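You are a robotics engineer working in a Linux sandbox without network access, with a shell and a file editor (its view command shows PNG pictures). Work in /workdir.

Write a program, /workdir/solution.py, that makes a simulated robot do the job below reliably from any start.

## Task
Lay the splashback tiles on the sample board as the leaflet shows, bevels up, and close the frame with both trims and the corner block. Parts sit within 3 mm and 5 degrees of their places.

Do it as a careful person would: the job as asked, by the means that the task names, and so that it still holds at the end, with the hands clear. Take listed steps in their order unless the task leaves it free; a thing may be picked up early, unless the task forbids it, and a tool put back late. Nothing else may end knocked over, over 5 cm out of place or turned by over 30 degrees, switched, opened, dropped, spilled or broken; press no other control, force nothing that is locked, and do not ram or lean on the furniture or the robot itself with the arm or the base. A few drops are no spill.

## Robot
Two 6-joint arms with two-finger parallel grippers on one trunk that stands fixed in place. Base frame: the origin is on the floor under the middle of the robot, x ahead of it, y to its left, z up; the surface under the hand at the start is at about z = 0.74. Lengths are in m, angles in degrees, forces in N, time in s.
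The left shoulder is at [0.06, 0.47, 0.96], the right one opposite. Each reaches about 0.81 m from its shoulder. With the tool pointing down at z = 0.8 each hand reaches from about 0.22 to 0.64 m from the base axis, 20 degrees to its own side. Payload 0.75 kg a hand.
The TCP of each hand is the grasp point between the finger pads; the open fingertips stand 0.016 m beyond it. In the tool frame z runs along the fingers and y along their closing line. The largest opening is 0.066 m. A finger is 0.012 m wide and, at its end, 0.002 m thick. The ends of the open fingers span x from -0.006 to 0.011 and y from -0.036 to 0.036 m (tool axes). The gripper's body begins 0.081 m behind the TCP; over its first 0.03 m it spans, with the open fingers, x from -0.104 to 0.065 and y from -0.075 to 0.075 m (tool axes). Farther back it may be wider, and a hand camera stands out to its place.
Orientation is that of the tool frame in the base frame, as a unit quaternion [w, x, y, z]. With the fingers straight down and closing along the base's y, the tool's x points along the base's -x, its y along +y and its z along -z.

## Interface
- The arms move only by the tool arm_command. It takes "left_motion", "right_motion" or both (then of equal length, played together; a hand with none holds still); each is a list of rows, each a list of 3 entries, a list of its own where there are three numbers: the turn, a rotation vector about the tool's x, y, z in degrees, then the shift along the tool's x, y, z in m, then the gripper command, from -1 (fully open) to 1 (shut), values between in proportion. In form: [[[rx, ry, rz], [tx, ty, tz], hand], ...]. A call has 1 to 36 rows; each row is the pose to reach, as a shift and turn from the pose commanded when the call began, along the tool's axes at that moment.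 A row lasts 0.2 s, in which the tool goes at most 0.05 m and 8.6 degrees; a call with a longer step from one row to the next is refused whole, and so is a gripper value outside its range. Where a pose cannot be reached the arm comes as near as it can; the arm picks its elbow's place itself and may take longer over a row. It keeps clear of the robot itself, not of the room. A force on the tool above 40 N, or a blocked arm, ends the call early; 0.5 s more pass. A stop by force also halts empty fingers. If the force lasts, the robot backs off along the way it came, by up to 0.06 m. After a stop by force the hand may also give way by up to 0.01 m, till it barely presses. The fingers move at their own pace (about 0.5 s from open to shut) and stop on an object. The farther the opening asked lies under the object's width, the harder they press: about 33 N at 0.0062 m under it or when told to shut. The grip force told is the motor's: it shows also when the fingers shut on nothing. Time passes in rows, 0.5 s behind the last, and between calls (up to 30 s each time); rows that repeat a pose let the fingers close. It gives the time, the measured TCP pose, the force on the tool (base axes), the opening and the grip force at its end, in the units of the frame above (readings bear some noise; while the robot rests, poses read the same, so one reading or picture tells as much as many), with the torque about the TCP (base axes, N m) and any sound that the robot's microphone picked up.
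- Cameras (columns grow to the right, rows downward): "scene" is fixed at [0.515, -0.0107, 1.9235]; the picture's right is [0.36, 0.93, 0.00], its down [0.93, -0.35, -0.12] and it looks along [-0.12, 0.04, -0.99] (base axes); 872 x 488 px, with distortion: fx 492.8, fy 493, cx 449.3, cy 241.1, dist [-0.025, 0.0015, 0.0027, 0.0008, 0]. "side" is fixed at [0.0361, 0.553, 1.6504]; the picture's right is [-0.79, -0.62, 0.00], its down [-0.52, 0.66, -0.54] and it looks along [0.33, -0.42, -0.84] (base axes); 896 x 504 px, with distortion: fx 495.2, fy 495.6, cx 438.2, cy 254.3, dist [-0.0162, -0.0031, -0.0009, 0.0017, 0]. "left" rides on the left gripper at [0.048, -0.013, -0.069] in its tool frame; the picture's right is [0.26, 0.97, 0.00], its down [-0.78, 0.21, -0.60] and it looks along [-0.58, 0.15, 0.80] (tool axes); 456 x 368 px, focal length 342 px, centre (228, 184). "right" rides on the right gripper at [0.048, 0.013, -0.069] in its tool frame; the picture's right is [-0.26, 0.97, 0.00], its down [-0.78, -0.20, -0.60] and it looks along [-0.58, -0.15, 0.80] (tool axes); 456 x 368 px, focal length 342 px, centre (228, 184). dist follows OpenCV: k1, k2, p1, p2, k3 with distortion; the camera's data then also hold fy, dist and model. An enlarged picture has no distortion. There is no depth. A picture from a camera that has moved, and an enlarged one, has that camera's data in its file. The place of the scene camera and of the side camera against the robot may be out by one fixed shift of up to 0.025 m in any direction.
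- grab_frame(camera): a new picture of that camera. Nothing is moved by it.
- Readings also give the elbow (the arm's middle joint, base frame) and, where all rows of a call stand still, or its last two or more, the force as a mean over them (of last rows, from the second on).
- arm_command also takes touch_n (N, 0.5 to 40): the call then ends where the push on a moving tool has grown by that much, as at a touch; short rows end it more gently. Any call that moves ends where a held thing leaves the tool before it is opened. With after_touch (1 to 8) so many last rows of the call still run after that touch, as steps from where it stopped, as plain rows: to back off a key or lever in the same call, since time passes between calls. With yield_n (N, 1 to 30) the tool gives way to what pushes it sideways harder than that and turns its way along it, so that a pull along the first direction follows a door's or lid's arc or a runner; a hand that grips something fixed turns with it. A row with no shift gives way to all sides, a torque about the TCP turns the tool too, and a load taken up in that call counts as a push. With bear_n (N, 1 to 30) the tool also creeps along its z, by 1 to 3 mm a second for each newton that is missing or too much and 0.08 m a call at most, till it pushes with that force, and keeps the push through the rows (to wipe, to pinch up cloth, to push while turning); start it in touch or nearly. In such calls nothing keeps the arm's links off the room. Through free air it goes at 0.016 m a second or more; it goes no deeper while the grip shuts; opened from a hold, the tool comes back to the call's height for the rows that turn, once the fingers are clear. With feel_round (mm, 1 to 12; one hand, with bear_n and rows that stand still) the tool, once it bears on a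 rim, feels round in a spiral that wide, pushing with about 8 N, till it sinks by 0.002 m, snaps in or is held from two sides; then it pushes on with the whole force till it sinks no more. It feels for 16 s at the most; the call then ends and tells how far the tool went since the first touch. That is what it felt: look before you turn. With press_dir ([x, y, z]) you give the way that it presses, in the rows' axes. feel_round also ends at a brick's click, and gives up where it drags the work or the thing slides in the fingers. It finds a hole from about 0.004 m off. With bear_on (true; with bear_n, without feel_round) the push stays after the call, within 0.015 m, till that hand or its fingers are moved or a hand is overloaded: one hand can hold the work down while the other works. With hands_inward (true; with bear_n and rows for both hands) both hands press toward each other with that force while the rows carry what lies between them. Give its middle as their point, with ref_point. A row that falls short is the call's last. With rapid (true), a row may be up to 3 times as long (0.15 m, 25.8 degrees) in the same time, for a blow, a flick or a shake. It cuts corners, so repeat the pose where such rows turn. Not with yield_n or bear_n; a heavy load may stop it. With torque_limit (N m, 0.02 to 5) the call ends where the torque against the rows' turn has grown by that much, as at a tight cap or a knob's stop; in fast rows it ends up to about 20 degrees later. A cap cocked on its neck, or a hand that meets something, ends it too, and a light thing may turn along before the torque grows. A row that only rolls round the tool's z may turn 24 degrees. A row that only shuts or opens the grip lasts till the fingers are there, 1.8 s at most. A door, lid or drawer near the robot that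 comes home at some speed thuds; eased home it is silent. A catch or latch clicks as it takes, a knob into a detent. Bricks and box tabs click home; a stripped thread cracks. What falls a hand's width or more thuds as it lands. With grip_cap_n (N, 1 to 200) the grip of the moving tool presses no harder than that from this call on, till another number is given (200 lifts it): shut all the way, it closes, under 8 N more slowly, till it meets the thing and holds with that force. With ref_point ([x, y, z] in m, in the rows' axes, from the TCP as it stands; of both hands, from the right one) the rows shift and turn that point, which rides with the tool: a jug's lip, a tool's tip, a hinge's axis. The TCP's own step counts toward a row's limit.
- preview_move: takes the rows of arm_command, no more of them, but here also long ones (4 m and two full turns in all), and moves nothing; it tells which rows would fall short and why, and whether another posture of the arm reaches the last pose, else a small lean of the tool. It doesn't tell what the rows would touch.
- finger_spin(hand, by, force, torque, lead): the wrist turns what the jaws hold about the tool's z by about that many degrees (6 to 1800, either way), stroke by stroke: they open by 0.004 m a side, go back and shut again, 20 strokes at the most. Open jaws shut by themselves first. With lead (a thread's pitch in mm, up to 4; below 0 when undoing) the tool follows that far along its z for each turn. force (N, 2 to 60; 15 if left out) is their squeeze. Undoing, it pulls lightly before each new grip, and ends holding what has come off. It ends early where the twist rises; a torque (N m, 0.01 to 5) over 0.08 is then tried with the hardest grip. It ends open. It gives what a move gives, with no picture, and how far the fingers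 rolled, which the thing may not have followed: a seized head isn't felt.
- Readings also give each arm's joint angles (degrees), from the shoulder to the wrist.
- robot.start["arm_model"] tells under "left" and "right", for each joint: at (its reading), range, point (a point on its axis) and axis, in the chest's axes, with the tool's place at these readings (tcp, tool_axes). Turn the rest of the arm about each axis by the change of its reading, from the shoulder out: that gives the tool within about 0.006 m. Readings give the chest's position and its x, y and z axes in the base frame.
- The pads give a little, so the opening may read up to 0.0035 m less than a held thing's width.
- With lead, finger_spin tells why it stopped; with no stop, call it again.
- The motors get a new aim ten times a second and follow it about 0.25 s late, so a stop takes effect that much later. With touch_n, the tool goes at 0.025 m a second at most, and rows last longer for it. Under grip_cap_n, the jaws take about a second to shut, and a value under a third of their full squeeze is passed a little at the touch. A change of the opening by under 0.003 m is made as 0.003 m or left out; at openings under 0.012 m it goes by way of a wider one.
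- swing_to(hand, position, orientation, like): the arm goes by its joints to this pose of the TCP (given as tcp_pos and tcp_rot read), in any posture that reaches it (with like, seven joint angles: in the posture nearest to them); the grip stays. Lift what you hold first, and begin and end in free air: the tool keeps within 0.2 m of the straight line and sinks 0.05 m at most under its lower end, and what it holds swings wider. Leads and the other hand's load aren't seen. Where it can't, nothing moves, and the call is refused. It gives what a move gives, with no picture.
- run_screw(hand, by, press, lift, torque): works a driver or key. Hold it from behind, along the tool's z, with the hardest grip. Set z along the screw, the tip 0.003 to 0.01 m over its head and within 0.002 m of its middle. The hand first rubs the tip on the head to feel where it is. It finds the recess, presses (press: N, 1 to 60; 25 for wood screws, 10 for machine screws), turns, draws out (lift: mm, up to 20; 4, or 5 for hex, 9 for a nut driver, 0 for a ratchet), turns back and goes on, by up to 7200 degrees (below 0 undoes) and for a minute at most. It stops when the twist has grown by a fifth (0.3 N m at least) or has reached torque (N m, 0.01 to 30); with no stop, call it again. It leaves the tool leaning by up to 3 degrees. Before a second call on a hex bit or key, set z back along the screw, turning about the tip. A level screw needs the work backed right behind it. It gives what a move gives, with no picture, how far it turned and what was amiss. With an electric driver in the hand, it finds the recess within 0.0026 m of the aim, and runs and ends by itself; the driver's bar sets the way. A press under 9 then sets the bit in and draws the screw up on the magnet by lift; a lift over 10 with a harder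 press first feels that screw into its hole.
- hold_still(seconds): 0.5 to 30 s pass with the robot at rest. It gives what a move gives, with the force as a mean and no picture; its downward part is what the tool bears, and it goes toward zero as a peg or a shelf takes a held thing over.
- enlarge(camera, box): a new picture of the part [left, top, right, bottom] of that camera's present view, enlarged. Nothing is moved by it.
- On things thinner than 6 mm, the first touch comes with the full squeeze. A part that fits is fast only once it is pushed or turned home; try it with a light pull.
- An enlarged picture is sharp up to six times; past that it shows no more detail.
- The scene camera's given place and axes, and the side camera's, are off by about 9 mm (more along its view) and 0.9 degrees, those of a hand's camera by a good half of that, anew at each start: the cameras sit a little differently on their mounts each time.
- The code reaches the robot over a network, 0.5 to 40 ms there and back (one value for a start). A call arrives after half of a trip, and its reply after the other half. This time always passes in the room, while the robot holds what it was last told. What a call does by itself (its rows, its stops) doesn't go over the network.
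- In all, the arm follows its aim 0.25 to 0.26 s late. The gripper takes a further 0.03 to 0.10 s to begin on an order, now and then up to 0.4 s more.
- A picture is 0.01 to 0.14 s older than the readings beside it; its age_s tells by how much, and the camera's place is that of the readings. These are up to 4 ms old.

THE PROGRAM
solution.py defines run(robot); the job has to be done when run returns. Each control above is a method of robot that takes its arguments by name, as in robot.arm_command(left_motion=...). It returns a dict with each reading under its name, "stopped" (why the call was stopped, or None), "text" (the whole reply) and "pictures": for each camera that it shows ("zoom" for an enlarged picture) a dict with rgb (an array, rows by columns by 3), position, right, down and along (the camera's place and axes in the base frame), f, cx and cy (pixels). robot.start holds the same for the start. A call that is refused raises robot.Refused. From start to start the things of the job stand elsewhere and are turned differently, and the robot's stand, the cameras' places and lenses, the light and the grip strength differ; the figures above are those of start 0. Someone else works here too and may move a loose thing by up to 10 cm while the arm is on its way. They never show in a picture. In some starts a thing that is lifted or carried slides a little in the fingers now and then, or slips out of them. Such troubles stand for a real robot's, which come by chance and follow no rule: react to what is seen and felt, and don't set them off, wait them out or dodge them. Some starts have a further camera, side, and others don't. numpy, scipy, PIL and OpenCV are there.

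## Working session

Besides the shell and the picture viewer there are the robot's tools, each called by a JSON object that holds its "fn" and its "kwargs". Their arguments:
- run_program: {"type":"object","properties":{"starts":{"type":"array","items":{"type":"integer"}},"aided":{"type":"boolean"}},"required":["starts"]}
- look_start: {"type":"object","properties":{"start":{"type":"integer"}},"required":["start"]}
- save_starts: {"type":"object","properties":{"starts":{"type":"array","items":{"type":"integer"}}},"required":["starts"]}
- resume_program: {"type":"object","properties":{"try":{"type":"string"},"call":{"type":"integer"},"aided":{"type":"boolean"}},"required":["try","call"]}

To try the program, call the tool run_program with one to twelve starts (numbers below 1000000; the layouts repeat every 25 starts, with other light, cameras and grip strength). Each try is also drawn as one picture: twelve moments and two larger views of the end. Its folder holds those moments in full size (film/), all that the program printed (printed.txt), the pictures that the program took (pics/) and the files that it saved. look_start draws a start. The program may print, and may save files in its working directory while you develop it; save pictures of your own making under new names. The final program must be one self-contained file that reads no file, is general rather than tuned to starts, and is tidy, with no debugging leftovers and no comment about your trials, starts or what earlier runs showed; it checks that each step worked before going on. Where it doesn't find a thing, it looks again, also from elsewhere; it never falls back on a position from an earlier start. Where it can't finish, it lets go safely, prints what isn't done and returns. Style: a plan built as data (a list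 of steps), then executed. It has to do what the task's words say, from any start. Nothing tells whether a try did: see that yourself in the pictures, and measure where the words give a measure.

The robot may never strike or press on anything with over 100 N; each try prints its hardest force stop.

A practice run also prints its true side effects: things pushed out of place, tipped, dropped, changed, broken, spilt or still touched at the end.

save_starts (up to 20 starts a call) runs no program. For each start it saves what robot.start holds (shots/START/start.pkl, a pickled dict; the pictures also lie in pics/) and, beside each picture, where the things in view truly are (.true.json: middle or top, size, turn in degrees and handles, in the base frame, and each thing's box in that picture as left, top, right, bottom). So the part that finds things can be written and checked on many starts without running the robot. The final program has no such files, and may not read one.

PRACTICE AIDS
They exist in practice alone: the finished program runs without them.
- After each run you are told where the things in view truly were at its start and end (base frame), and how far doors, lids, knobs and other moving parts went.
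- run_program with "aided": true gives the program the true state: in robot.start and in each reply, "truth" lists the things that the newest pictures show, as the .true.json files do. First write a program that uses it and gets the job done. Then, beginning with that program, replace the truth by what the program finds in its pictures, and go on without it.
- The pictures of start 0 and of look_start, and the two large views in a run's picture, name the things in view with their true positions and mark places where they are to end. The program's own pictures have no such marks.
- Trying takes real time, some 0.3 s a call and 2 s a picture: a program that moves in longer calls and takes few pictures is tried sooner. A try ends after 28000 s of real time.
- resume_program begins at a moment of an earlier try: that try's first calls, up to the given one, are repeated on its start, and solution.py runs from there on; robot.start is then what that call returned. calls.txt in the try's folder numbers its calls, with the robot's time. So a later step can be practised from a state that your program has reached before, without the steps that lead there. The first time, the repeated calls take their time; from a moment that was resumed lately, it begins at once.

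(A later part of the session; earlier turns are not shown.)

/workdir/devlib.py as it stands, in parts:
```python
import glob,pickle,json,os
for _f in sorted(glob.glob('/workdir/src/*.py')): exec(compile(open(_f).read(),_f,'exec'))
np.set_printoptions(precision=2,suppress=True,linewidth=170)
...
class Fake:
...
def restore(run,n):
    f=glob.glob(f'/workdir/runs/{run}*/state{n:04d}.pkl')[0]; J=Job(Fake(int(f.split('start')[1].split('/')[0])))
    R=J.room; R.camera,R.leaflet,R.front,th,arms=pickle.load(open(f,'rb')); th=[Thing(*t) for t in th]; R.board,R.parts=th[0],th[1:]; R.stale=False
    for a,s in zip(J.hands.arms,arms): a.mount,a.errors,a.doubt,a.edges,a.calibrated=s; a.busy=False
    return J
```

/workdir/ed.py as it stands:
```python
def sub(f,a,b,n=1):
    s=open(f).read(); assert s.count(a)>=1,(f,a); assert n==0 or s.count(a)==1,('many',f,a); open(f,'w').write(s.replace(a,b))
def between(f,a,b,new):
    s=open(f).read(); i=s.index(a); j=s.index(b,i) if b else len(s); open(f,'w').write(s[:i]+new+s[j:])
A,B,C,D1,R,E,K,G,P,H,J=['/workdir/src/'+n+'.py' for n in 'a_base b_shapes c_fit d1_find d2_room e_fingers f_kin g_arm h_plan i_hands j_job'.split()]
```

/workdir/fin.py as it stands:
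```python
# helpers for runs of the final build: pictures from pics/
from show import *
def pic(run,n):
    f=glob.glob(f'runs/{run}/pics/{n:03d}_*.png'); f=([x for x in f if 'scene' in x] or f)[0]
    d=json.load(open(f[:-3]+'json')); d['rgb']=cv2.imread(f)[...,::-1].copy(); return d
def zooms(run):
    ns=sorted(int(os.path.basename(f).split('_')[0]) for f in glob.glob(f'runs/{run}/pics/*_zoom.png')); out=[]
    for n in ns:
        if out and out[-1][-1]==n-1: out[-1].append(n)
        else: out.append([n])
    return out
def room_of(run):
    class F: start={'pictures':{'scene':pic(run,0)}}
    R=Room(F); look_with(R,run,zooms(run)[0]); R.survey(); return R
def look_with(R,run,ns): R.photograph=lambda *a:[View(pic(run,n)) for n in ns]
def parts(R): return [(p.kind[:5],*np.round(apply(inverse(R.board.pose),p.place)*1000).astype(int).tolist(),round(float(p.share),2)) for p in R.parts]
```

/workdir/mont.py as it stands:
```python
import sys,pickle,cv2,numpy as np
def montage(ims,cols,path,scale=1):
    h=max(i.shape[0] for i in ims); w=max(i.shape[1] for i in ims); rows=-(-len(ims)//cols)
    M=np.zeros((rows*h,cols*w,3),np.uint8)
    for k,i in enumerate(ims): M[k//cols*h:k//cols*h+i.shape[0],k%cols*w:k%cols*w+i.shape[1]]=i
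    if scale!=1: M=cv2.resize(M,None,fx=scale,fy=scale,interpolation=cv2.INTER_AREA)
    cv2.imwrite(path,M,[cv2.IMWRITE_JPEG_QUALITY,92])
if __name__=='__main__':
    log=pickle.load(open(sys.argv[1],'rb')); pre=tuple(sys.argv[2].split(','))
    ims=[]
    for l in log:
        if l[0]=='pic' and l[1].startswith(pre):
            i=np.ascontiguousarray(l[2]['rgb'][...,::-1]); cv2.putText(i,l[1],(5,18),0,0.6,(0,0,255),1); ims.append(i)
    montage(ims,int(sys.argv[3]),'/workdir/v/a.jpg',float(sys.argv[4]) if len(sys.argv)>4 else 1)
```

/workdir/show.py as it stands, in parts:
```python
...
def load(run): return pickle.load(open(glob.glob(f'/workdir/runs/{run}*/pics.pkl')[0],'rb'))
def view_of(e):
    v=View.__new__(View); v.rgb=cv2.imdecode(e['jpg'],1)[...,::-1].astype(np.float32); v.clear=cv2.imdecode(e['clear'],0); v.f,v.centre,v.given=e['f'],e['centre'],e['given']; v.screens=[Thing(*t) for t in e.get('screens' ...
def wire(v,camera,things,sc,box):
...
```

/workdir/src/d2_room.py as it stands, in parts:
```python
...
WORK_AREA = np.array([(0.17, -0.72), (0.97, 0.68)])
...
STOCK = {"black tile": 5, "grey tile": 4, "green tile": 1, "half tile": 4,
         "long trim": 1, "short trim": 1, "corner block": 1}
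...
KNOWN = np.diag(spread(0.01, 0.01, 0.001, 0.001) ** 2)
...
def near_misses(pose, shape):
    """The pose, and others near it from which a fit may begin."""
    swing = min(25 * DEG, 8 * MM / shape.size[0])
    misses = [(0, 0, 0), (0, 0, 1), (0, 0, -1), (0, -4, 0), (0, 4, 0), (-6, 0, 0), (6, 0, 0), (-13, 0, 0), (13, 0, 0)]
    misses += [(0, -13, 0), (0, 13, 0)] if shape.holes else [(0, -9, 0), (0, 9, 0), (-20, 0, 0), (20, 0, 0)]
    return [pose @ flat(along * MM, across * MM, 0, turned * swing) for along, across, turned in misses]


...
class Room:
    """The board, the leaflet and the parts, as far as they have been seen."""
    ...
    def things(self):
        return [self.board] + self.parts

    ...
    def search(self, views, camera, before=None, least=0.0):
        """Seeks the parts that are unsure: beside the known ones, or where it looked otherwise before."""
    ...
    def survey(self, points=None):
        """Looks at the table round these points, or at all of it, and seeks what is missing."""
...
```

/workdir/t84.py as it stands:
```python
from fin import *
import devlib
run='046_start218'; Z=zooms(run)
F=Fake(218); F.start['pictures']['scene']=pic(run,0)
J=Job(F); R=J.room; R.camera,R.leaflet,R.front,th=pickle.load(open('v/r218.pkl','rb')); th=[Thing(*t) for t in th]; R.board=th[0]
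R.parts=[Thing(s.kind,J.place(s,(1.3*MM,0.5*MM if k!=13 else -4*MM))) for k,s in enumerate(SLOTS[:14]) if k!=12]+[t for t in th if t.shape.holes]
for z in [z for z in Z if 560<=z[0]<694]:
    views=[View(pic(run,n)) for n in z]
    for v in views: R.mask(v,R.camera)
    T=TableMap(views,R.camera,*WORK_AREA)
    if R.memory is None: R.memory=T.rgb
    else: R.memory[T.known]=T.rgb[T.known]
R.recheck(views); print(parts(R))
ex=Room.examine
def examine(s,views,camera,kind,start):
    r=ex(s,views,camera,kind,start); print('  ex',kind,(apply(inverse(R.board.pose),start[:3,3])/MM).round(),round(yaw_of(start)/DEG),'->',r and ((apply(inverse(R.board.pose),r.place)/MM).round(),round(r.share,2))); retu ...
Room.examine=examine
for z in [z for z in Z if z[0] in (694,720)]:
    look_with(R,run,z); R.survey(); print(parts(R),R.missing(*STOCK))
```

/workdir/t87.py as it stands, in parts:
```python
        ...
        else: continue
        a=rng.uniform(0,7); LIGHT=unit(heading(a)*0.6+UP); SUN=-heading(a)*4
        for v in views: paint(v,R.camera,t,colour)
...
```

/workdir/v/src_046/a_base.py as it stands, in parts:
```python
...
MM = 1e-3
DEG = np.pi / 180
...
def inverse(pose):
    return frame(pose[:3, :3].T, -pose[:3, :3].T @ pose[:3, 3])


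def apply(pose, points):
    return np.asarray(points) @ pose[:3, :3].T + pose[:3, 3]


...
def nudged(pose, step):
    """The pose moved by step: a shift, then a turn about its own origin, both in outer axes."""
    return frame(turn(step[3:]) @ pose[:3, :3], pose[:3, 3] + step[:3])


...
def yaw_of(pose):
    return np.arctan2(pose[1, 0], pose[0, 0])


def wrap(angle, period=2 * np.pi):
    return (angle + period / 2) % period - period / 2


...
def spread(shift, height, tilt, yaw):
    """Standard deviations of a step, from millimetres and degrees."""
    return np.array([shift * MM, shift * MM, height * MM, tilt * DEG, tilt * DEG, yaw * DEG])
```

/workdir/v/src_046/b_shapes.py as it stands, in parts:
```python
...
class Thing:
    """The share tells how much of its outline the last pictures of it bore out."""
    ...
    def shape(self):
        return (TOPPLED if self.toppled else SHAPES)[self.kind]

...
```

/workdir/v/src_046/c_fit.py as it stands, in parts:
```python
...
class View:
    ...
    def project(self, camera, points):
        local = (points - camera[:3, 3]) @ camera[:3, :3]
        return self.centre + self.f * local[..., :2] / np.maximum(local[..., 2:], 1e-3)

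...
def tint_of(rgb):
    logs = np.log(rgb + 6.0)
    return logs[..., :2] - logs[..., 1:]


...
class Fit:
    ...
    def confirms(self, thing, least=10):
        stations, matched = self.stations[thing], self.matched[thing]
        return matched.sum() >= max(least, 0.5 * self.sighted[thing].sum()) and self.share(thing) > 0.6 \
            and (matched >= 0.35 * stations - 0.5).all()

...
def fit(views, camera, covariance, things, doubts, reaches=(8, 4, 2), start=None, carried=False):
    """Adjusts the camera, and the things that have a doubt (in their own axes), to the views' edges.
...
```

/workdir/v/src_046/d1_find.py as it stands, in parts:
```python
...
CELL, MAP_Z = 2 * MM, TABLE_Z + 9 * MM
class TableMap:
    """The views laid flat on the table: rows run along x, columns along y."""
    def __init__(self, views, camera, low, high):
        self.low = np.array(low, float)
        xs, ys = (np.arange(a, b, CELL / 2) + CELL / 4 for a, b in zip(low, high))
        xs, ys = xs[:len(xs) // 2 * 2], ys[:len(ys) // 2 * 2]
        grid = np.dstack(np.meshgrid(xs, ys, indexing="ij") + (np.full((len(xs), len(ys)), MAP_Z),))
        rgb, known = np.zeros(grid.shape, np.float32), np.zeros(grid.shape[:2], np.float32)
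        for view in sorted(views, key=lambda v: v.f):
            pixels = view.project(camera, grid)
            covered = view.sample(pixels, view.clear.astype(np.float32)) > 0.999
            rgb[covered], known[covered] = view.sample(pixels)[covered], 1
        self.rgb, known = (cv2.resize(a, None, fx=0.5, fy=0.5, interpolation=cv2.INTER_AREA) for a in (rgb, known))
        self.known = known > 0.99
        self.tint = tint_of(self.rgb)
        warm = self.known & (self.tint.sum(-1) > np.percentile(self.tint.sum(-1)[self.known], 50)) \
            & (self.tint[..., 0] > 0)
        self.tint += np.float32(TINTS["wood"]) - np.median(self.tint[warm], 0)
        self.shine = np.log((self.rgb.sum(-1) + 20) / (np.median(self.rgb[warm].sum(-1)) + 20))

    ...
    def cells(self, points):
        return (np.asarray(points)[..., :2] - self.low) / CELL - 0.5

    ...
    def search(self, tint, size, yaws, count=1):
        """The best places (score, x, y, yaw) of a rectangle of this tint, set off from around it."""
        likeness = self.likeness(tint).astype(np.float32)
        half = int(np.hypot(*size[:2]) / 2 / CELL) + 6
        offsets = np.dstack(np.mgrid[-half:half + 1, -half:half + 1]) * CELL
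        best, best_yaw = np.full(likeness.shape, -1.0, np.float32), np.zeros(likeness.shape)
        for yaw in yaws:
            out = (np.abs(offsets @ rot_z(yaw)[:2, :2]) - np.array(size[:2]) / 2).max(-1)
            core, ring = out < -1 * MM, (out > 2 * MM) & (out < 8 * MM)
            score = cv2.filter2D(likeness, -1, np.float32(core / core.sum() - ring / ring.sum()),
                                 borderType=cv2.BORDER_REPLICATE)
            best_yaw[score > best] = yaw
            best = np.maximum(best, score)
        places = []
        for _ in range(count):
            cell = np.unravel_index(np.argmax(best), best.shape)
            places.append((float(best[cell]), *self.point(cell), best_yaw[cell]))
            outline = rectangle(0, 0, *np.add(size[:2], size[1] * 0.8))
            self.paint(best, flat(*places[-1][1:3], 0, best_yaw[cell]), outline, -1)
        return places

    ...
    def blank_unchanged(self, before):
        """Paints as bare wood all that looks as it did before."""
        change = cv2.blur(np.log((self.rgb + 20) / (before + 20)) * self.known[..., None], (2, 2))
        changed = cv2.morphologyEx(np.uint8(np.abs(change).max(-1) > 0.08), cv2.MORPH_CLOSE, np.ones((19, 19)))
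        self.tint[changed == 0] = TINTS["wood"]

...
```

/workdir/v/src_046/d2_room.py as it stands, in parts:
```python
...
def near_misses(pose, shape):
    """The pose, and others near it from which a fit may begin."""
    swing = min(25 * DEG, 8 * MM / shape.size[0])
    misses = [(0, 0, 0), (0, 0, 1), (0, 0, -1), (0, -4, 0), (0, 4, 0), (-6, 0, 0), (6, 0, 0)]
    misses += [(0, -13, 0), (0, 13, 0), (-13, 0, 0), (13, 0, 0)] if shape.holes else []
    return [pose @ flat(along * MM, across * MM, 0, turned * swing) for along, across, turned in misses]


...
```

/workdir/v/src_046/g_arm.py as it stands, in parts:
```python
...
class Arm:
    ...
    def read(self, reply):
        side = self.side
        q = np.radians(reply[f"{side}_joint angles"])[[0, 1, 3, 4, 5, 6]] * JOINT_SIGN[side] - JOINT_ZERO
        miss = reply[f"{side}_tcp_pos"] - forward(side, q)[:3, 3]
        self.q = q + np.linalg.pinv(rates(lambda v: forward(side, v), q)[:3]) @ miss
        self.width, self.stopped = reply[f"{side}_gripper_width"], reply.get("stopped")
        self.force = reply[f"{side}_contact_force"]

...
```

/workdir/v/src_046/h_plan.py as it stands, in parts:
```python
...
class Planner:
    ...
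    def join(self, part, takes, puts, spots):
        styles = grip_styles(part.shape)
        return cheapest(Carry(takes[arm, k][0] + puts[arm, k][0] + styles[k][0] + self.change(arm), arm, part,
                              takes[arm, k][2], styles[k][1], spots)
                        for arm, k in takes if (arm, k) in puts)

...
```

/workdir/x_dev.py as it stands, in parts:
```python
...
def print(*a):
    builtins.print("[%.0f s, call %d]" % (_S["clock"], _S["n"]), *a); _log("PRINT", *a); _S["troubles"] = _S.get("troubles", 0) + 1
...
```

```bash
cd /workdir; python3 - <<'EOF'
from ed import *
sub(D1,"""        self.tint = tint_of(self.rgb)
""","""        self.tint, self.new_edges = tint_of(self.rgb), np.zeros(known.shape, np.float32)
""")
sub(D1,"""            core, ring = out < -1 * MM, (out > 2 * MM) & (out < 8 * MM)
            score = cv2.filter2D(likeness, -1, np.float32(core / core.sum() - ring / ring.sum()),
                                 borderType=cv2.BORDER_REPLICATE)
""","""            core, rim, ring = out < -1 * MM, np.abs(out) < 1.2 * MM, (out > 2 * MM) & (out < 8 * MM)
            score = cv2.filter2D(likeness, -1, np.float32(core / core.sum() - ring / ring.sum()),
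                                 borderType=cv2.BORDER_REPLICATE)
            score += cv2.filter2D(self.new_edges, -1, np.float32(rim / rim.sum()))
""")
sub(D1,'''        """Paints as bare wood all that looks as it did before."""
''','''        """Paints as bare wood all that looks as it did before, and notes the edges that were not there then."""
        def edges(rgb):
            return cv2.morphologyEx(np.log(rgb + 20), cv2.MORPH_GRADIENT, np.ones((2, 2))).max(-1)

        self.new_edges = np.clip((edges(self.rgb) - edges(before) - 0.03) / 0.1, 0, 1) * self.known
''')
EOF
cat > t95.py <<'EOF'
from show import *
import sys
ims=[]; out=[]
for f in sorted(glob.glob('v/drops/*.pkl')):
    run,n,kind,pose,views,memory=pickle.load(open(f,'rb')); R=restore(run,n).room; t=Thing(kind,pose)
    T=TableMap(views,R.camera,*WORK_AREA); T.blank_unchanged(memory); sh=t.shape
    s,x,y,yaw=T.search(sh.solids[0].tint,sh.size,np.arange(0,sh.period,min(10*DEG,8*MM/sh.size[0])),1)[0]
    eye=R.camera[:3,3]; top=pose[2,3]+0.009; p=np.array([x,y,MAP_Z]); p+=(eye-p)*(top-MAP_Z)/(eye[2]-MAP_Z)
    out.append('%s %.2f %s %d'%(f[12:-4],s,(apply(inverse(pose),p)[:2]/MM).round().astype(int),round(wrap(yaw-yaw_of(pose),sh.period)/DEG)))
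    c=T.cells(t.place)[::-1]; ims.append(cv2.resize(cv2.getRectSubPix(np.uint8(T.new_edges*255),(80,80),tuple(map(float,c))),None,fx=2,fy=2))
print('; '.join(out)); ims+=[ims[0]*0]*2
cv2.imwrite('v/a.jpg',np.vstack([np.hstack(ims[k:k+8]) for k in range(0,40,8)]))
EOF
python3 t95.py
```

```text
1_1 1.03 [2 3] -1; 1_10 1.62 [ 1 -1] 0; 1_11 1.49 [-6 -1] 3; 1_12 1.58 [ 2 -2] -2; 1_13 1.37 [1 0] 3; 1_14 1.42 [3 0] 0; 1_15 1.22 [ 1 -4] -4; 1_16 1.18 [1 3] -2; 1_17 1.48 [0 0] 0; 1_18 1.45 [1 0] 0; 1_19 1.29 [2 1] -6; 1_2 1.46 [0 1] -1; 1_20 1.38 [-2  1] -3; 1_21 0.64 [-3  1] 1; 1_3 1.42 [ 0 -1] -1; 1_4 1.24 [0 1] -1; 1_5 1.49 [2 0] -2; 1_6 1.53 [1 3] 2; 1_7 1.28 [1 0] -1; 1_8 1.28 [ 1 -1] -1; 1_9 1.60 [ 0 -1] 1; 2_1 1.51 [-1  0] -1; 2_10 1.29 [0 0] -3; 2_11 1.26 [ 1 -1] 4; 2_12 1.64 [ 0 -2] -1; 2_13 1.51 [ 0 -1] 3; 2_14 1.23 [ 0 -1] 1; 2_15 1.66 [-1  1] 1; 2_16 1.68 [0 0] -2; 2_17 1.54 [ 0 -1] -2; 2_2 1.05 [1 5] -2; 2_3 1.51 [-1  1] -5; 2_4 1.58 [ 1 -1] 1; 2_5 1.30 [-2  1] 2; 2_6 1.63 [-2 -3] 0; 2_7 1.25 [ 0 -2] -1; 2_8 1.11 [ 1 -1] 3; 2_9 1.50 [0 1] 3
```

View /workdir/v/a.jpg

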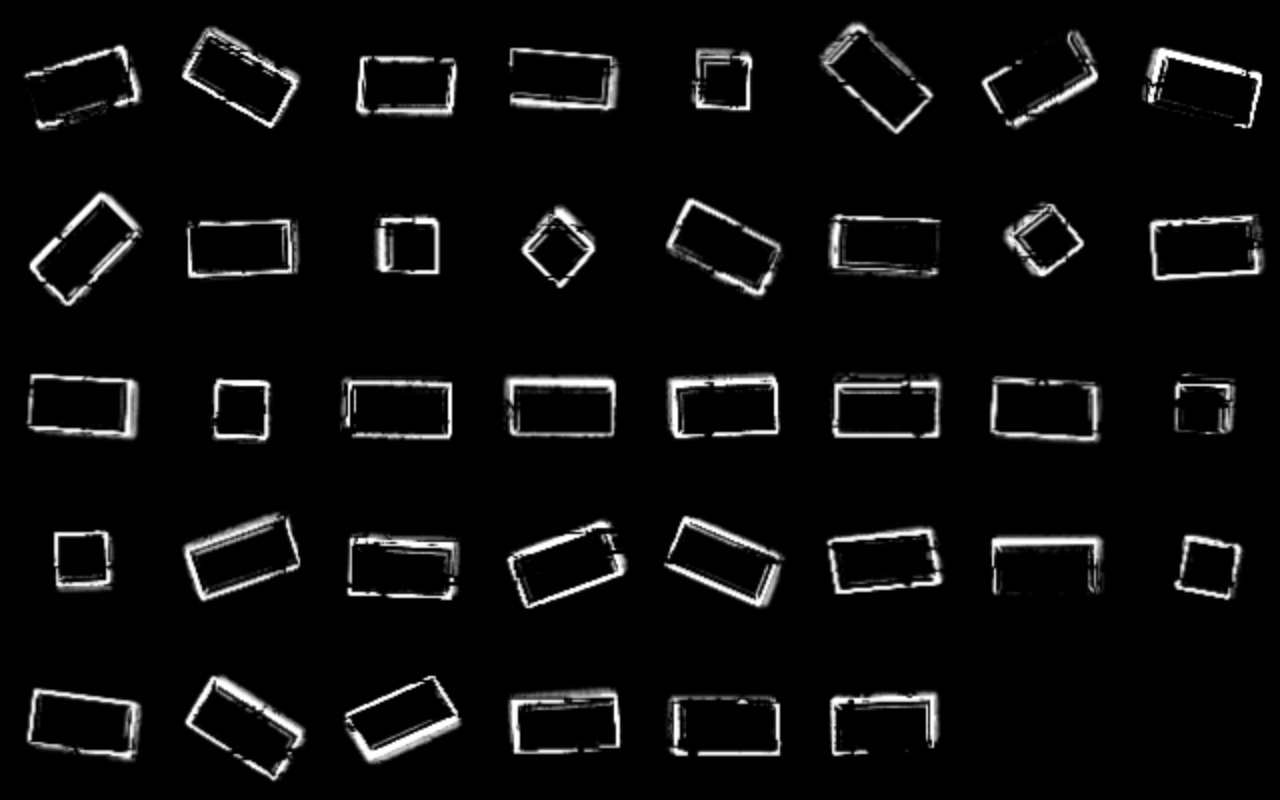

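```bash
cd /workdir; python3 - <<'EOF'
from ed import *
sub(R,"""    misses = [(0, 0, 0), (0, 0, 1), (0, 0, -1), (0, -4, 0), (0, 4, 0), (-6, 0, 0), (6, 0, 0), (-13, 0, 0), (13, 0, 0)]
    misses += [(0, -13, 0), (0, 13, 0)] if shape.holes else [(0, -9, 0), (0, 9, 0), (-20, 0, 0), (20, 0, 0)]
""","""    misses = [(0, 0, 0), (0, 0, 1), (0, 0, -1), (0, -4, 0), (0, 4, 0), (-6, 0, 0), (6, 0, 0)]
    misses += [(0, -13, 0), (0, 13, 0), (-13, 0, 0), (13, 0, 0)] if shape.holes else []
""")
EOF
(python3 t94.py 0 2 > v/d1.txt; python3 t84.py >> v/d1.txt) & python3 t94.py 1 2 > v/d2.txt; wait; cut -c1-420 v/d1.txt v/d2.txt
```

```text
19 cases 0 bad
[('black', -24, -49, 12, 1.0), ('black', -24, -149, 12, 1.0), ('black', -24, -247, 12, 1.0), ('half ', -74, -24, 12, 1.0), ('grey ', -74, -99, 12, 1.0), ('grey ', -74, -198, 12, 1.0), ('half ', -74, -271, 12, 1.0), ('black', -123, -49, 12, 1.0), ('green', -123, -148, 12, 1.0), ('black', -123, -247, 12, 1.0), ('half ', -173, -24, 12, 1.0), ('grey ', -172, -99, 12, 1.0), ('half ', -172, -276, 12, 0.98), ('long ', -256,
  ex grey tile [-155. -162.   39.] 88 -> (array([-156., -160.,   21.]), np.float64(0.97))
  ex grey tile [-156. -160.   21.] 88 -> (array([-156., -160.,   21.]), np.float64(0.97))
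[('black', -24, -49, 12, 1.0), ('black', -24, -149, 12, 1.0), ('black', -24, -247, 12, 0.98), ('half ', -74, -24, 12, 1.0), ('grey ', -74, -99, 12, 1.0), ('grey ', -74, -198, 12, 1.0), ('half ', -74, -271, 12, 1.0), ('black', -123, -49, 12, 1.0), ('green', -123, -148, 12, 1.0), ('black', -123, -247, 12, 1.0), ('half ', -173, -24, 12, 0.98), ('grey ', -172, -99, 12, 0.99), ('half ', -172, -276, 12, 0.99), ('long ', -2
  ex grey tile [-156. -160.   21.] 88 -> (array([-156., -160.,   21.]), np.float64(0.97))
[('black', -24, -49, 12, 1.0), ('black', -24, -149, 12, 1.0), ('black', -24, -247, 12, 0.98), ('half ', -74, -24, 12, 1.0), ('grey ', -74, -99, 12, 1.0), ('grey ', -74, -198, 12, 1.0), ('half ', -74, -271, 12, 1.0), ('black', -123, -49, 12, 1.0), ('green', -123, -148, 12, 1.0), ('black', -123, -247, 12, 1.0), ('half ', -173, -24, 12, 0.98), ('grey ', -172, -99, 12, 0.99), ('half ', -172, -276, 12, 0.98), ('long ', -2
1_18 grey tile d 11 missing 0 lost [] t 8 [('grey ', [1, 0, 18, 0], None), ('grey ', [1, 0, 18, 0], None), ('grey ', [-605, 225, 18, 87], ([-608, 229, -21, 89], 0.86))]
19 cases 1 bad
```

```bash
cd /workdir; cat > t96.py <<'EOF'
from show import *
run,n,kind,pose,views,memory=pickle.load(open('v/drops/drop1_18.pkl','rb')); R=restore(run,n).room; R.memory=memory; R.photograph=lambda *a:views
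STOCK[kind]+=1; R.survey(); p=min(R.parts,key=lambda q:np.linalg.norm(q.place-apply(pose,(-.608,.229,0)))); print(p.place,p.share)
v=max(views,key=lambda v:-np.linalg.norm(v.project(R.camera,p.place)-np.array(v.clear.shape[::-1])/2)); c=np.clip(v.project(R.camera,p.place).astype(int),150,np.array(v.clear.shape[::-1])-150)
cv2.imwrite('v/a.jpg',wire(v,R.camera,[p],2,(c[0]-150,c[1]-150,c[0]+150,c[1]+150)))
f=fit(views,R.camera,KNOWN,R.things,{},(2,)); print(f.matched[p],f.stations[p],f.sighted[p])
EOF
python3 t96.py
```

```text
[ 0.28 -0.72  0.74] 0.8636363636363636
[29.  9.] [29. 15.] [29. 15.]
```

View /workdir/v/a.jpg

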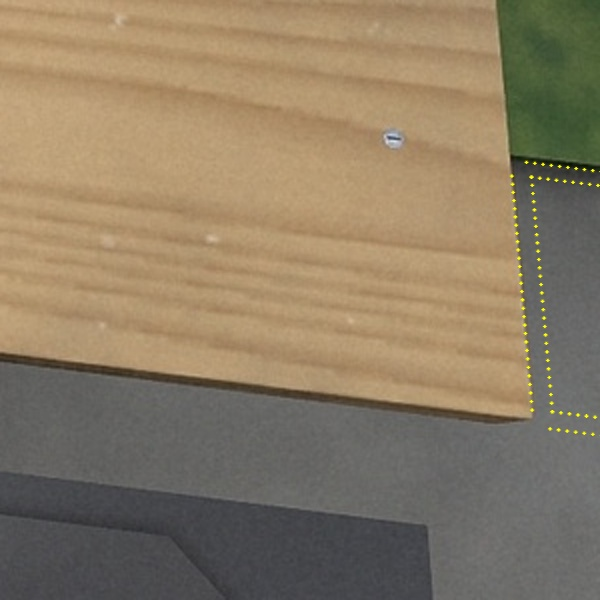

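```bash
cd /workdir; rm -rf v/drops; python3 - <<'EOF'
s=open('t87.py').read()
s=s.replace("        a=rng.uniform(0,7);","        t.pose=nudged(t.pose,rng.normal(0,1,6)*spread(0,1,1.2,0)); a=rng.uniform(0,7);")
open('t87.py','w').write(s)
EOF
(python3 t87.py 3 520 > v/d1.txt & python3 t87.py 4 520 > v/d2.txt; wait); cat v/d1.txt v/d2.txt
```

```text
035_start156 525 half tile [-74. -53.  21.] yaw 90 tilt 3 d 30.6 missing 1 lost [] t 9
034_start126 686 half tile [ -69. -135.   21.] yaw 89 tilt 2 d 111.3 missing 1 lost [] t 6
036_start179 959 grey tile [-123.  -66.   22.] yaw 90 tilt 1 d 59.9 missing 1 lost [] t 10
035_start162 949 half tile [-186.  -26.   23.] yaw 89 tilt 6 d 17.7 missing 0 lost [] t 9
100 dropped 4 bad 1 off
035_start169 731 grey tile [ -71. -225.   21.] yaw 91 tilt 2 d 29.8 missing 1 lost [] t 14
034_start134 998 half tile [-139. -139.   19.] yaw 90 tilt 1 d 2.0 missing 0 lost ['corner block'] t 6
034_start134 998 grey tile [ -53. -257.   19.] yaw 129 tilt 4 d 1.9 missing 0 lost ['corner block'] t 8
034_start126 751 half tile [ -82. -254.   20.] yaw 91 tilt 1 d 22.0 missing 1 lost [] t 5
93 dropped 4 bad 4 off
```

```bash
cd /workdir; (python3 t72.py 0 > v/d1.txt & python3 t72.py 1 > v/d2.txt; wait); cut -c1-250 v/d1.txt v/d2.txt
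```

```text
035_start135 1004 grey tile [597.  32. 752.] d 1.5 missing 0 []
142 forgotten 1 not found again
126 forgotten 0 not found again
```

```bash
cd /workdir; rm -f v/drop[34]_*.pkl; cat x_drop3.py; echo ----; cat x_drop2.py
```

```text
# dev: first topples each trim on purpose, so that it has to be righted
_pin0, _DONE, _TOP = _Job.pin, {"corner block"}, {"on": False}
def pin(self, step):
    slot, = step.slots
    if slot.kind not in _DONE:
        _DONE.add(slot.kind)
        part, = self.candidates(slot)
        tips = [frame(r, UP * 8 * MM) for r in (rot_x(48 * DEG), rot_x(-48 * DEG))]
        spots = [Spot(0, s.pose @ t) for s in self.planner.table_spots(part, near=part.place, margin=12 * MM) for t in tips]
        _TOP["on"] = True
        try: self.fetch([part], spots)
        except Trouble as t: _log("EXP topple failed", t)
        _TOP["on"] = False
        self.survey()
    return _pin0(self, step)
_Job.pin = pin
_release0 = Hands.release
def release(self, arm):
    if not (_TOP["on"] and arm.load.pose[2, 2] < 0.8): return _release0(self, arm)
    part = arm.load
    arm.glide(shifted(arm.tool, UP * 36 * MM))
    arm.glide(nudged(arm.tool, np.r_[0, 0, 0, unit(turn_vector(arm.tool[:3, :3] @ (flat(0, 0, 0, yaw_of(part.pose)) @ arm.grip)[:3, :3].T)) * 17 * DEG]))
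    part.toppled = False; _release0(self, arm); arm.glide(arm.tool @ flat(0, 0, -25 * MM), 0.1); _log("DROP", part.kind, _board(part.pose))
Hands.release = release
----
# dev: frame parts only; lets each fall twice
PLAN = [PLAN[0], *PLAN[-4:-1]]
_DROP = dict(armed=False, done={}, rng=None)
_MAXTROUBLES = 30
_put2 = Hands.put
def put(self, arm, spots):
    part = arm.load
    if _DROP["rng"] is None: _DROP["rng"] = np.random.default_rng(int(abs(self.room.camera[0, 3]) * 1e7))
    _DROP["armed"] = _DROP["done"].get(part.kind, 0) < 2 and "block" in part.kind and not part.toppled
    if _DROP["armed"]: _DROP["done"][part.kind] = _DROP["done"].get(part.kind, 0) + 1
    return _put2(self, arm, spots)
Hands.put = put
_follow2 = Arm.follow
def follow(self, path, opening=None, free=True):
    if _DROP["armed"] and self.load:
        _DROP["armed"] = False
        k = max(int(len(path) * _DROP["rng"].uniform(0.3, 0.95)), 2); shut = self.opening
        _follow2(self, path[:k]); _log("DROP", self.load.kind, _board(self.tool @ inverse(self.grip)))
        _follow2(self, path[k:k + 3] or path[-1:], min(shut + 22 * MM, OPEN)); self.set_fingers(shut)
        raise Trouble("dropped for a test")
    return _follow2(self, path, opening, free)
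Arm.follow = follow
```

```bash
cd /workdir; (timeout 560 python3 t58.py first 0 2 > v/d1.txt & timeout 560 python3 t58.py later 0 5 > v/d2.txt; wait); grep -c " ok" v/d1.txt v/d2.txt; grep -v " ok" v/d1.txt v/d2.txt | cut -c1-250
```

```text
v/d1.txt:31
v/d2.txt:84
v/d1.txt:034_start134 17 (['corner block d 1083.8 a 2.7 '], 'low', [], 'missing', [])
v/d1.txt:032_start117 11 ([], 'low', [], 'missing', ['short trim'])
v/d2.txt:036_start199 921 (['grey tile d 0.7 a 1.5 ', 'black tile d 1.4 a 0.0 '], 'low', [], 'missing', [])
v/d2.txt:034_start134 324 (['corner block d 9000.0 a 0.0 '], 'low', [], 'missing', [])
v/d2.txt:034_start134 573 (['corner block d 9000.0 a 0.0 '], 'low', [], 'missing', [])
v/d2.txt:034_start134 739 (['corner block d 9000.0 a 0.0 '], 'low', [], 'missing', [])
v/d2.txt:034_start134 786 (['corner block d 9000.0 a 0.0 '], 'low', [], 'missing', [])
v/d2.txt:034_start134 937 (['corner block d 9000.0 a 0.0 '], 'low', [], 'missing', [])
v/d2.txt:034_start134 983 (['corner block d 9000.0 a 0.0 '], 'low', [], 'missing', [])
v/d2.txt:034_start134 998 (['corner block d 4.3 a 0.5 TOPPLED'], 'low', [('corner block', 0.61)], 'missing', [])
v/d2.txt:034_start134 1032 (['corner block d 9000.0 a 0.0 '], 'low', [], 'missing', [])
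v/d2.txt:034_start134 1078 (['half tile d 8.8 a 0.0 ', 'corner block d 9000.0 a 0.0 '], 'low', [], 'missing', [])
v/d2.txt:034_start134 1103 (['half tile d 8.8 a 0.1 ', 'corner block d 9000.0 a 0.0 '], 'low', [], 'missing', [])
v/d2.txt:034_start134 1229 (['black tile d 1.2 a 0.0 ', 'grey tile d 1.3 a 2.2 ', 'half tile d 11.3 a 0.1 '], 'low', [], 'missing', [])
v/d2.txt:034_start134 1244 (['black tile d 1.2 a 0.0 ', 'long trim d 0.8 a 0.0 ', 'grey tile d 1.6 a 2.7 ', 'half tile d 11.3 a 0.1 '], 'low', [], 'missing', [])
v/d2.txt:034_start134 1259 (['black tile d 1.2 a 0.0 ', 'long trim d 0.7 a 0.0 ', 'grey tile d 1.6 a 2.7 ', 'half tile d 11.3 a 0.1 '], 'low', [], 'missing', [])
v/d2.txt:034_start134 1274 (['black tile d 1.2 a 0.0 ', 'long trim d 0.9 a 0.0 ', 'grey tile d 1.7 a 2.8 ', 'half tile d 11.4 a 0.2 '], 'low', [], 'missing', [])
v/d2.txt:034_start134 1289 (['black tile d 1.2 a 0.0 ', 'long trim d 0.8 a 0.0 ', 'grey tile d 1.7 a 2.7 ', 'half tile d 11.3 a 0.2 '], 'low', [], 'missing', [])
v/d2.txt:034_start134 1336 (['black tile d 1.2 a 0.0 ', 'long trim d 0.9 a 0.0 ', 'grey tile d 1.7 a 2.7 ', 'half tile d 11.3 a 0.2 '], 'low', [], 'missing', [])
v/d2.txt:034_start134 1351 (['black tile d 1.2 a 0.0 ', 'long trim d 1.2 a 0.0 ', 'grey tile d 1.9 a 2.9 ', 'half tile d 11.4 a 0.2 '], 'low', [], 'missing', [])
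v/d2.txt:034_start126 869 (['long trim d 1.0 a 0.0 '], 'low', [], 'missing', [])
v/d2.txt:033_start123 330 (['half tile d 0.2 a 0.2 ASKEW'], 'low', [], 'missing', [])
v/d2.txt:032_start128 840 (['grey tile d 0.6 a 0.0 '], 'low', [], 'missing', [])
v/d2.txt:032_start128 1000 (['half tile d 0.8 a 0.7 '], 'low', [], 'missing', [])
v/d2.txt:032_start113 863 (['long trim d 0.8 a 0.0 '], 'low', [], 'missing', [])
v/d2.txt:032_start113 931 (['long trim d 0.6 a 0.0 '], 'low', [], 'missing', [])
v/d2.txt:027_start104 72 (['corner block d 0.0 a 89.9 TOPPLED'], 'low', [], 'missing', [])
v/d2.txt:027_start104 123 (['corner block d 9000.0 a 0.0 TOPPLED'], 'low', [('corner block', 0.67)], 'missing', [])
v/d2.txt:027_start104 157 (['corner block d 0.0 a 0.0 TOPPLED'], 'low', [('corner block', 0.0)], 'missing', [])
v/d2.txt:027_start104 169 (['corner block d 0.0 a 0.0 TOPPLED'], 'low', [('corner block', 0.0)], 'missing', [])
v/d2.txt:027_start104 181 (['corner block d 0.0 a 0.0 TOPPLED'], 'low', [('corner block', 0.0)], 'missing', [])
v/d2.txt:027_start104 227 (['corner block d 0.0 a 0.0 TOPPLED'], 'low', [('corner block', 0.0)], 'missing', [])
v/d2.txt:027_start104 239 (['corner block d 0.0 a 0.0 TOPPLED'], 'low', [('corner block', 0.0)], 'missing', [])
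v/d2.txt:027_start104 251 (['corner block d 0.0 a 0.0 TOPPLED'], 'low', [('corner block', 0.0)], 'missing', [])
v/d2.txt:027_start104 263 (['corner block d 0.0 a 0.0 TOPPLED'], 'low', [('corner block', 0.0)], 'missing', [])
v/d2.txt:024_start110 959 (['half tile d 5.4 a 2.0 '], 'low', [], 'missing', [])
v/d2.txt:024_start110 968 (['half tile d 5.3 a 0.8 '], 'low', [], 'missing', [])
v/d2.txt:024_start110 977 (['half tile d 5.3 a 0.7 '], 'low', [], 'missing', [])
v/d2.txt:024_start110 986 (['half tile d 5.3 a 0.7 '], 'low', [], 'missing', [])
v/d2.txt:024_start110 995 (['half tile d 5.3 a 0.7 '], 'low', [], 'missing', [])
v/d2.txt:024_start110 1038 (['half tile d 5.3 a 0.6 '], 'low', [], 'missing', [])
v/d2.txt:024_start110 1047 (['half tile d 5.3 a 0.8 '], 'low', [], 'missing', [])
v/d2.txt:024_start110 1056 (['half tile d 5.3 a 0.7 '], 'low', [], 'missing', [])
v/d2.txt:024_start110 1065 (['half tile d 5.3 a 0.8 '], 'low', [], 'missing', [])
v/d2.txt:019_start0 262 (['long trim d 3.6 a 0.3 '], 'low', [], 'missing', [])
v/d2.txt:014_start0 65 (['corner block d 0.1 a 9.2 '], 'low', [], 'missing', [])
v/d2.txt:014_start0 87 (['corner block d 2.4 a 0.8 '], 'low', [], 'missing', [])
```

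```bash
cd /workdir; sed -i "s#glob.glob('/workdir/src/\*.py')#glob.glob(os.environ.get('SRC','/workdir/src')+'/*.py')#" devlib.py; (SRC=v/src_046 timeout 570 python3 t58.py first 0 2 > v/o1.txt & SRC=v/src_046 timeout 570 python3 t58.py later 0 5 > v/o2.txt; wait); diff v/o1.txt v/d1.txt | cut -c1-200; diff v/o2.txt v/d2.txt | cut -c1-200 | head -20
```

```text
20c20
< 032_start117 11 ok
---
> 032_start117 11 ([], 'low', [], 'missing', ['short trim'])
34,35d33
< 020_start5 14 ok
< 018_start0 11 ok
39c39
< 034_start134 1078 (['half tile d 8.8 a 0.0 ', 'corner block d 9000.0 a 0.0 TOPPLEDASKEW'], 'low', [('corner block', 0.72)], 'missing', [])
---
> 034_start134 1078 (['half tile d 8.8 a 0.0 ', 'corner block d 9000.0 a 0.0 '], 'low', [], 'missing', [])
42c42
< 034_start134 1244 (['black tile d 1.2 a 0.0 ', 'long trim d 0.8 a 0.0 ', 'grey tile d 1.6 a 2.7 ', 'half tile d 11.4 a 0.2 '], 'low', [], 'missing', [])
---
> 034_start134 1244 (['black tile d 1.2 a 0.0 ', 'long trim d 0.8 a 0.0 ', 'grey tile d 1.6 a 2.7 ', 'half tile d 11.3 a 0.1 '], 'low', [], 'missing', [])
45c45
< 034_start134 1289 (['black tile d 1.2 a 0.0 ', 'long trim d 0.8 a 0.0 ', 'grey tile d 1.6 a 2.7 ', 'half tile d 0.2 a 0.6 ASKEW'], 'low', [], 'missing', [])
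---
> 034_start134 1289 (['black tile d 1.2 a 0.0 ', 'long trim d 0.8 a 0.0 ', 'grey tile d 1.7 a 2.7 ', 'half tile d 11.3 a 0.2 '], 'low', [], 'missing', [])
57c57
< 033_start123 330 (['half tile d 0.3 a 0.0 ASKEW'], 'low', [], 'missing', [])
---
> 033_start123 330 (['half tile d 0.2 a 0.2 ASKEW'], 'low', [], 'missing', [])
94c94
< 027_start104 123 (['corner block d 9000.0 a 0.0 TOPPLED'], 'low', [('corner block', 0.61)], 'missing', [])
---
> 027_start104 123 (['corner block d 9000.0 a 0.0 TOPPLED'], 'low', [('corner block', 0.67)], 'missing', [])
```

```bash
cd /workdir; cat > t97.py <<'EOF'
from show import *
import devlib
S=pickle.load(open('v/sv_032_start117.pkl','rb')); es=S[11]; views=[view_of(e) for e in es]
R=Room(Fake(117)); R.camera=es[0]['given'].copy()
for v in views: v.clear[:]=1
R.photograph=lambda *a:views
ex=Room.examine; f0=devlib.fit
def examine(s,views,camera,kind,start):
    def f(v,c,k,things,d,*a):
        r=f0(v,c,k,things,d,*a); p=things[-1]; print('    ',(p.place/MM).round(1),round(yaw_of(p.pose)/DEG,1),p.toppled,r.matched[p],r.stations[p],r.sighted[p],r.confirms(p)); return r
    if kind=='short trim': devlib.fit=f; print('start',(start[:3,3]/MM).round(1),round(yaw_of(start)/DEG,1))
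    r=ex(s,views,camera,kind,start); devlib.fit=f0; return r
Room.examine=examine; R.survey()
print([((t[1][:3,3]/MM).round(1),yaw_of(t[1])/DEG) for t in es[0]['after'] if t[0]=='short trim'])
EOF
python3 t97.py | head -14; SRC=v/src_046 python3 t97.py | head -30
```

```text
start [ 624.7 -396.1  779. ] 25.5
     [ 625.8 -396.7  740. ] 24.1 False [73. 16.] [186.  38.] [186.  38.] False
     [ 625.8 -396.8  740. ] 24.1 False [81. 16.] [186.  38.] [186.  38.] False
     [ 626.2 -396.8  740. ] 28.3 False [87. 11.] [186.  38.] [186.  38.] False
     [ 626.1 -396.8  740. ] 28.3 False [98. 11.] [186.  38.] [186.  38.] False
     [ 625.9 -396.8  740. ] 24.0 False [76. 16.] [186.  38.] [186.  38.] False
     [ 625.8 -396.8  740. ] 24.0 False [81. 16.] [186.  38.] [186.  38.] False
     [ 627.4 -399.1  740. ] 26.2 False [164.   8.] [186.  38.] [186.  38.] False
     [ 627.3 -399.2  740. ] 26.2 False [165.   8.] [186.  38.] [186.  38.] False
     [ 624.7 -394.1  740. ] 26.2 False [98. 21.] [186.  38.] [186.  38.] False
     [ 624.7 -394.2  740. ] 26.2 False [98. 21.] [186.  38.] [186.  38.] False
     [ 620.7 -399.4  740. ] 23.9 False [69.  4.] [186.  38.] [186.  38.] False
     [ 621.1 -399.2  740. ] 23.9 False [79.  4.] [187.  38.] [187.  38.] False
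     [ 629.6 -395.   740. ] 24.0 False [78. 27.] [186.  38.] [186.  38.] False
start [ 627. -397.  779.] 25.5
     [ 630.8 -397.5  740. ] 26.2 False [174.  36.] [186.  38.] [186.  38.] True
     [ 630.8 -397.5  740. ] 26.2 False [176.  37.] [186.  38.] [186.  38.] True
     [ 629.2 -396.1  740. ] 26.2 True [88. 15.] [180.  16.] [180.  16.] False
     [ 629.2 -396.   740. ] 26.2 True [89. 16.] [180.  16.] [180.  16.] False
     [ 629.2 -396.1  740. ] 26.2 True [88. 15.] [180.  16.] [180.  16.] False
     [ 629.2 -396.   740. ] 26.2 True [89. 16.] [180.  16.] [180.  16.] False
     [ 629.3 -396.2  740. ] 26.1 True [89. 15.] [180.  16.] [180.  16.] False
     [ 629.2 -396.   740. ] 26.2 True [89. 16.] [180.  16.] [180.  16.] False
     [ 629.3 -396.2  740. ] 26.1 True [87. 15.] [181.  16.] [181.  16.] False
     [ 629.2 -396.   740. ] 26.2 True [89. 16.] [180.  16.] [180.  16.] False
     [ 628.  -392.9  740. ] 24.0 True [49. 15.] [180.  16.] [180.  16.] False
     [ 628.1 -393.1  740. ] 23.8 True [57. 16.] [180.  16.] [180.  16.] False
     [ 625.7 -397.9  740. ] 26.2 True [89.  6.] [180.  16.] [180.  16.] False
     [ 625.7 -397.7  740. ] 26.2 True [91.  6.] [180.  16.] [180.  16.] False
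     [ 629.2 -396.1  740. ] 26.2 True [86. 15.] [180.  16.] [180.  16.] False
     [ 629.2 -396.   740. ] 26.2 True [89. 16.] [180.  16.] [180.  16.] False
     [ 634.9 -407.5  740. ] 25.5 True [0. 5.] [181.  16.] [181.  16.] False
     [ 634.9 -407.5  740. ] 25.4 True [0. 2.] [181.  16.] [181.  16.] False
     [ 619.6 -385.4  740. ] 26.2 True [90.  5.] [180.  16.] [180.  16.] False
     [ 619.6 -385.5  740. ] 26.2 True [97.  6.] [180.  16.] [180.  16.] False
     [ 615.4 -402.9  740. ] 26.1 True [85.  0.] [180.  16.] [180.  16.] False
     [ 615.4 -402.8  740. ] 26.2 True [85.  0.] [180.  16.] [180.  16.] False
     [ 638.7 -391.4  740. ] 26.1 True [80.  0.] [180.  16.] [180.  16.] False
     [ 638.7 -391.3  740. ] 26.2 True [82.  0.] [180.  16.] [180.  16.] False
[(array([ 630.8, -397.6,  740. ]), np.float64(26.164393099269276))]
```

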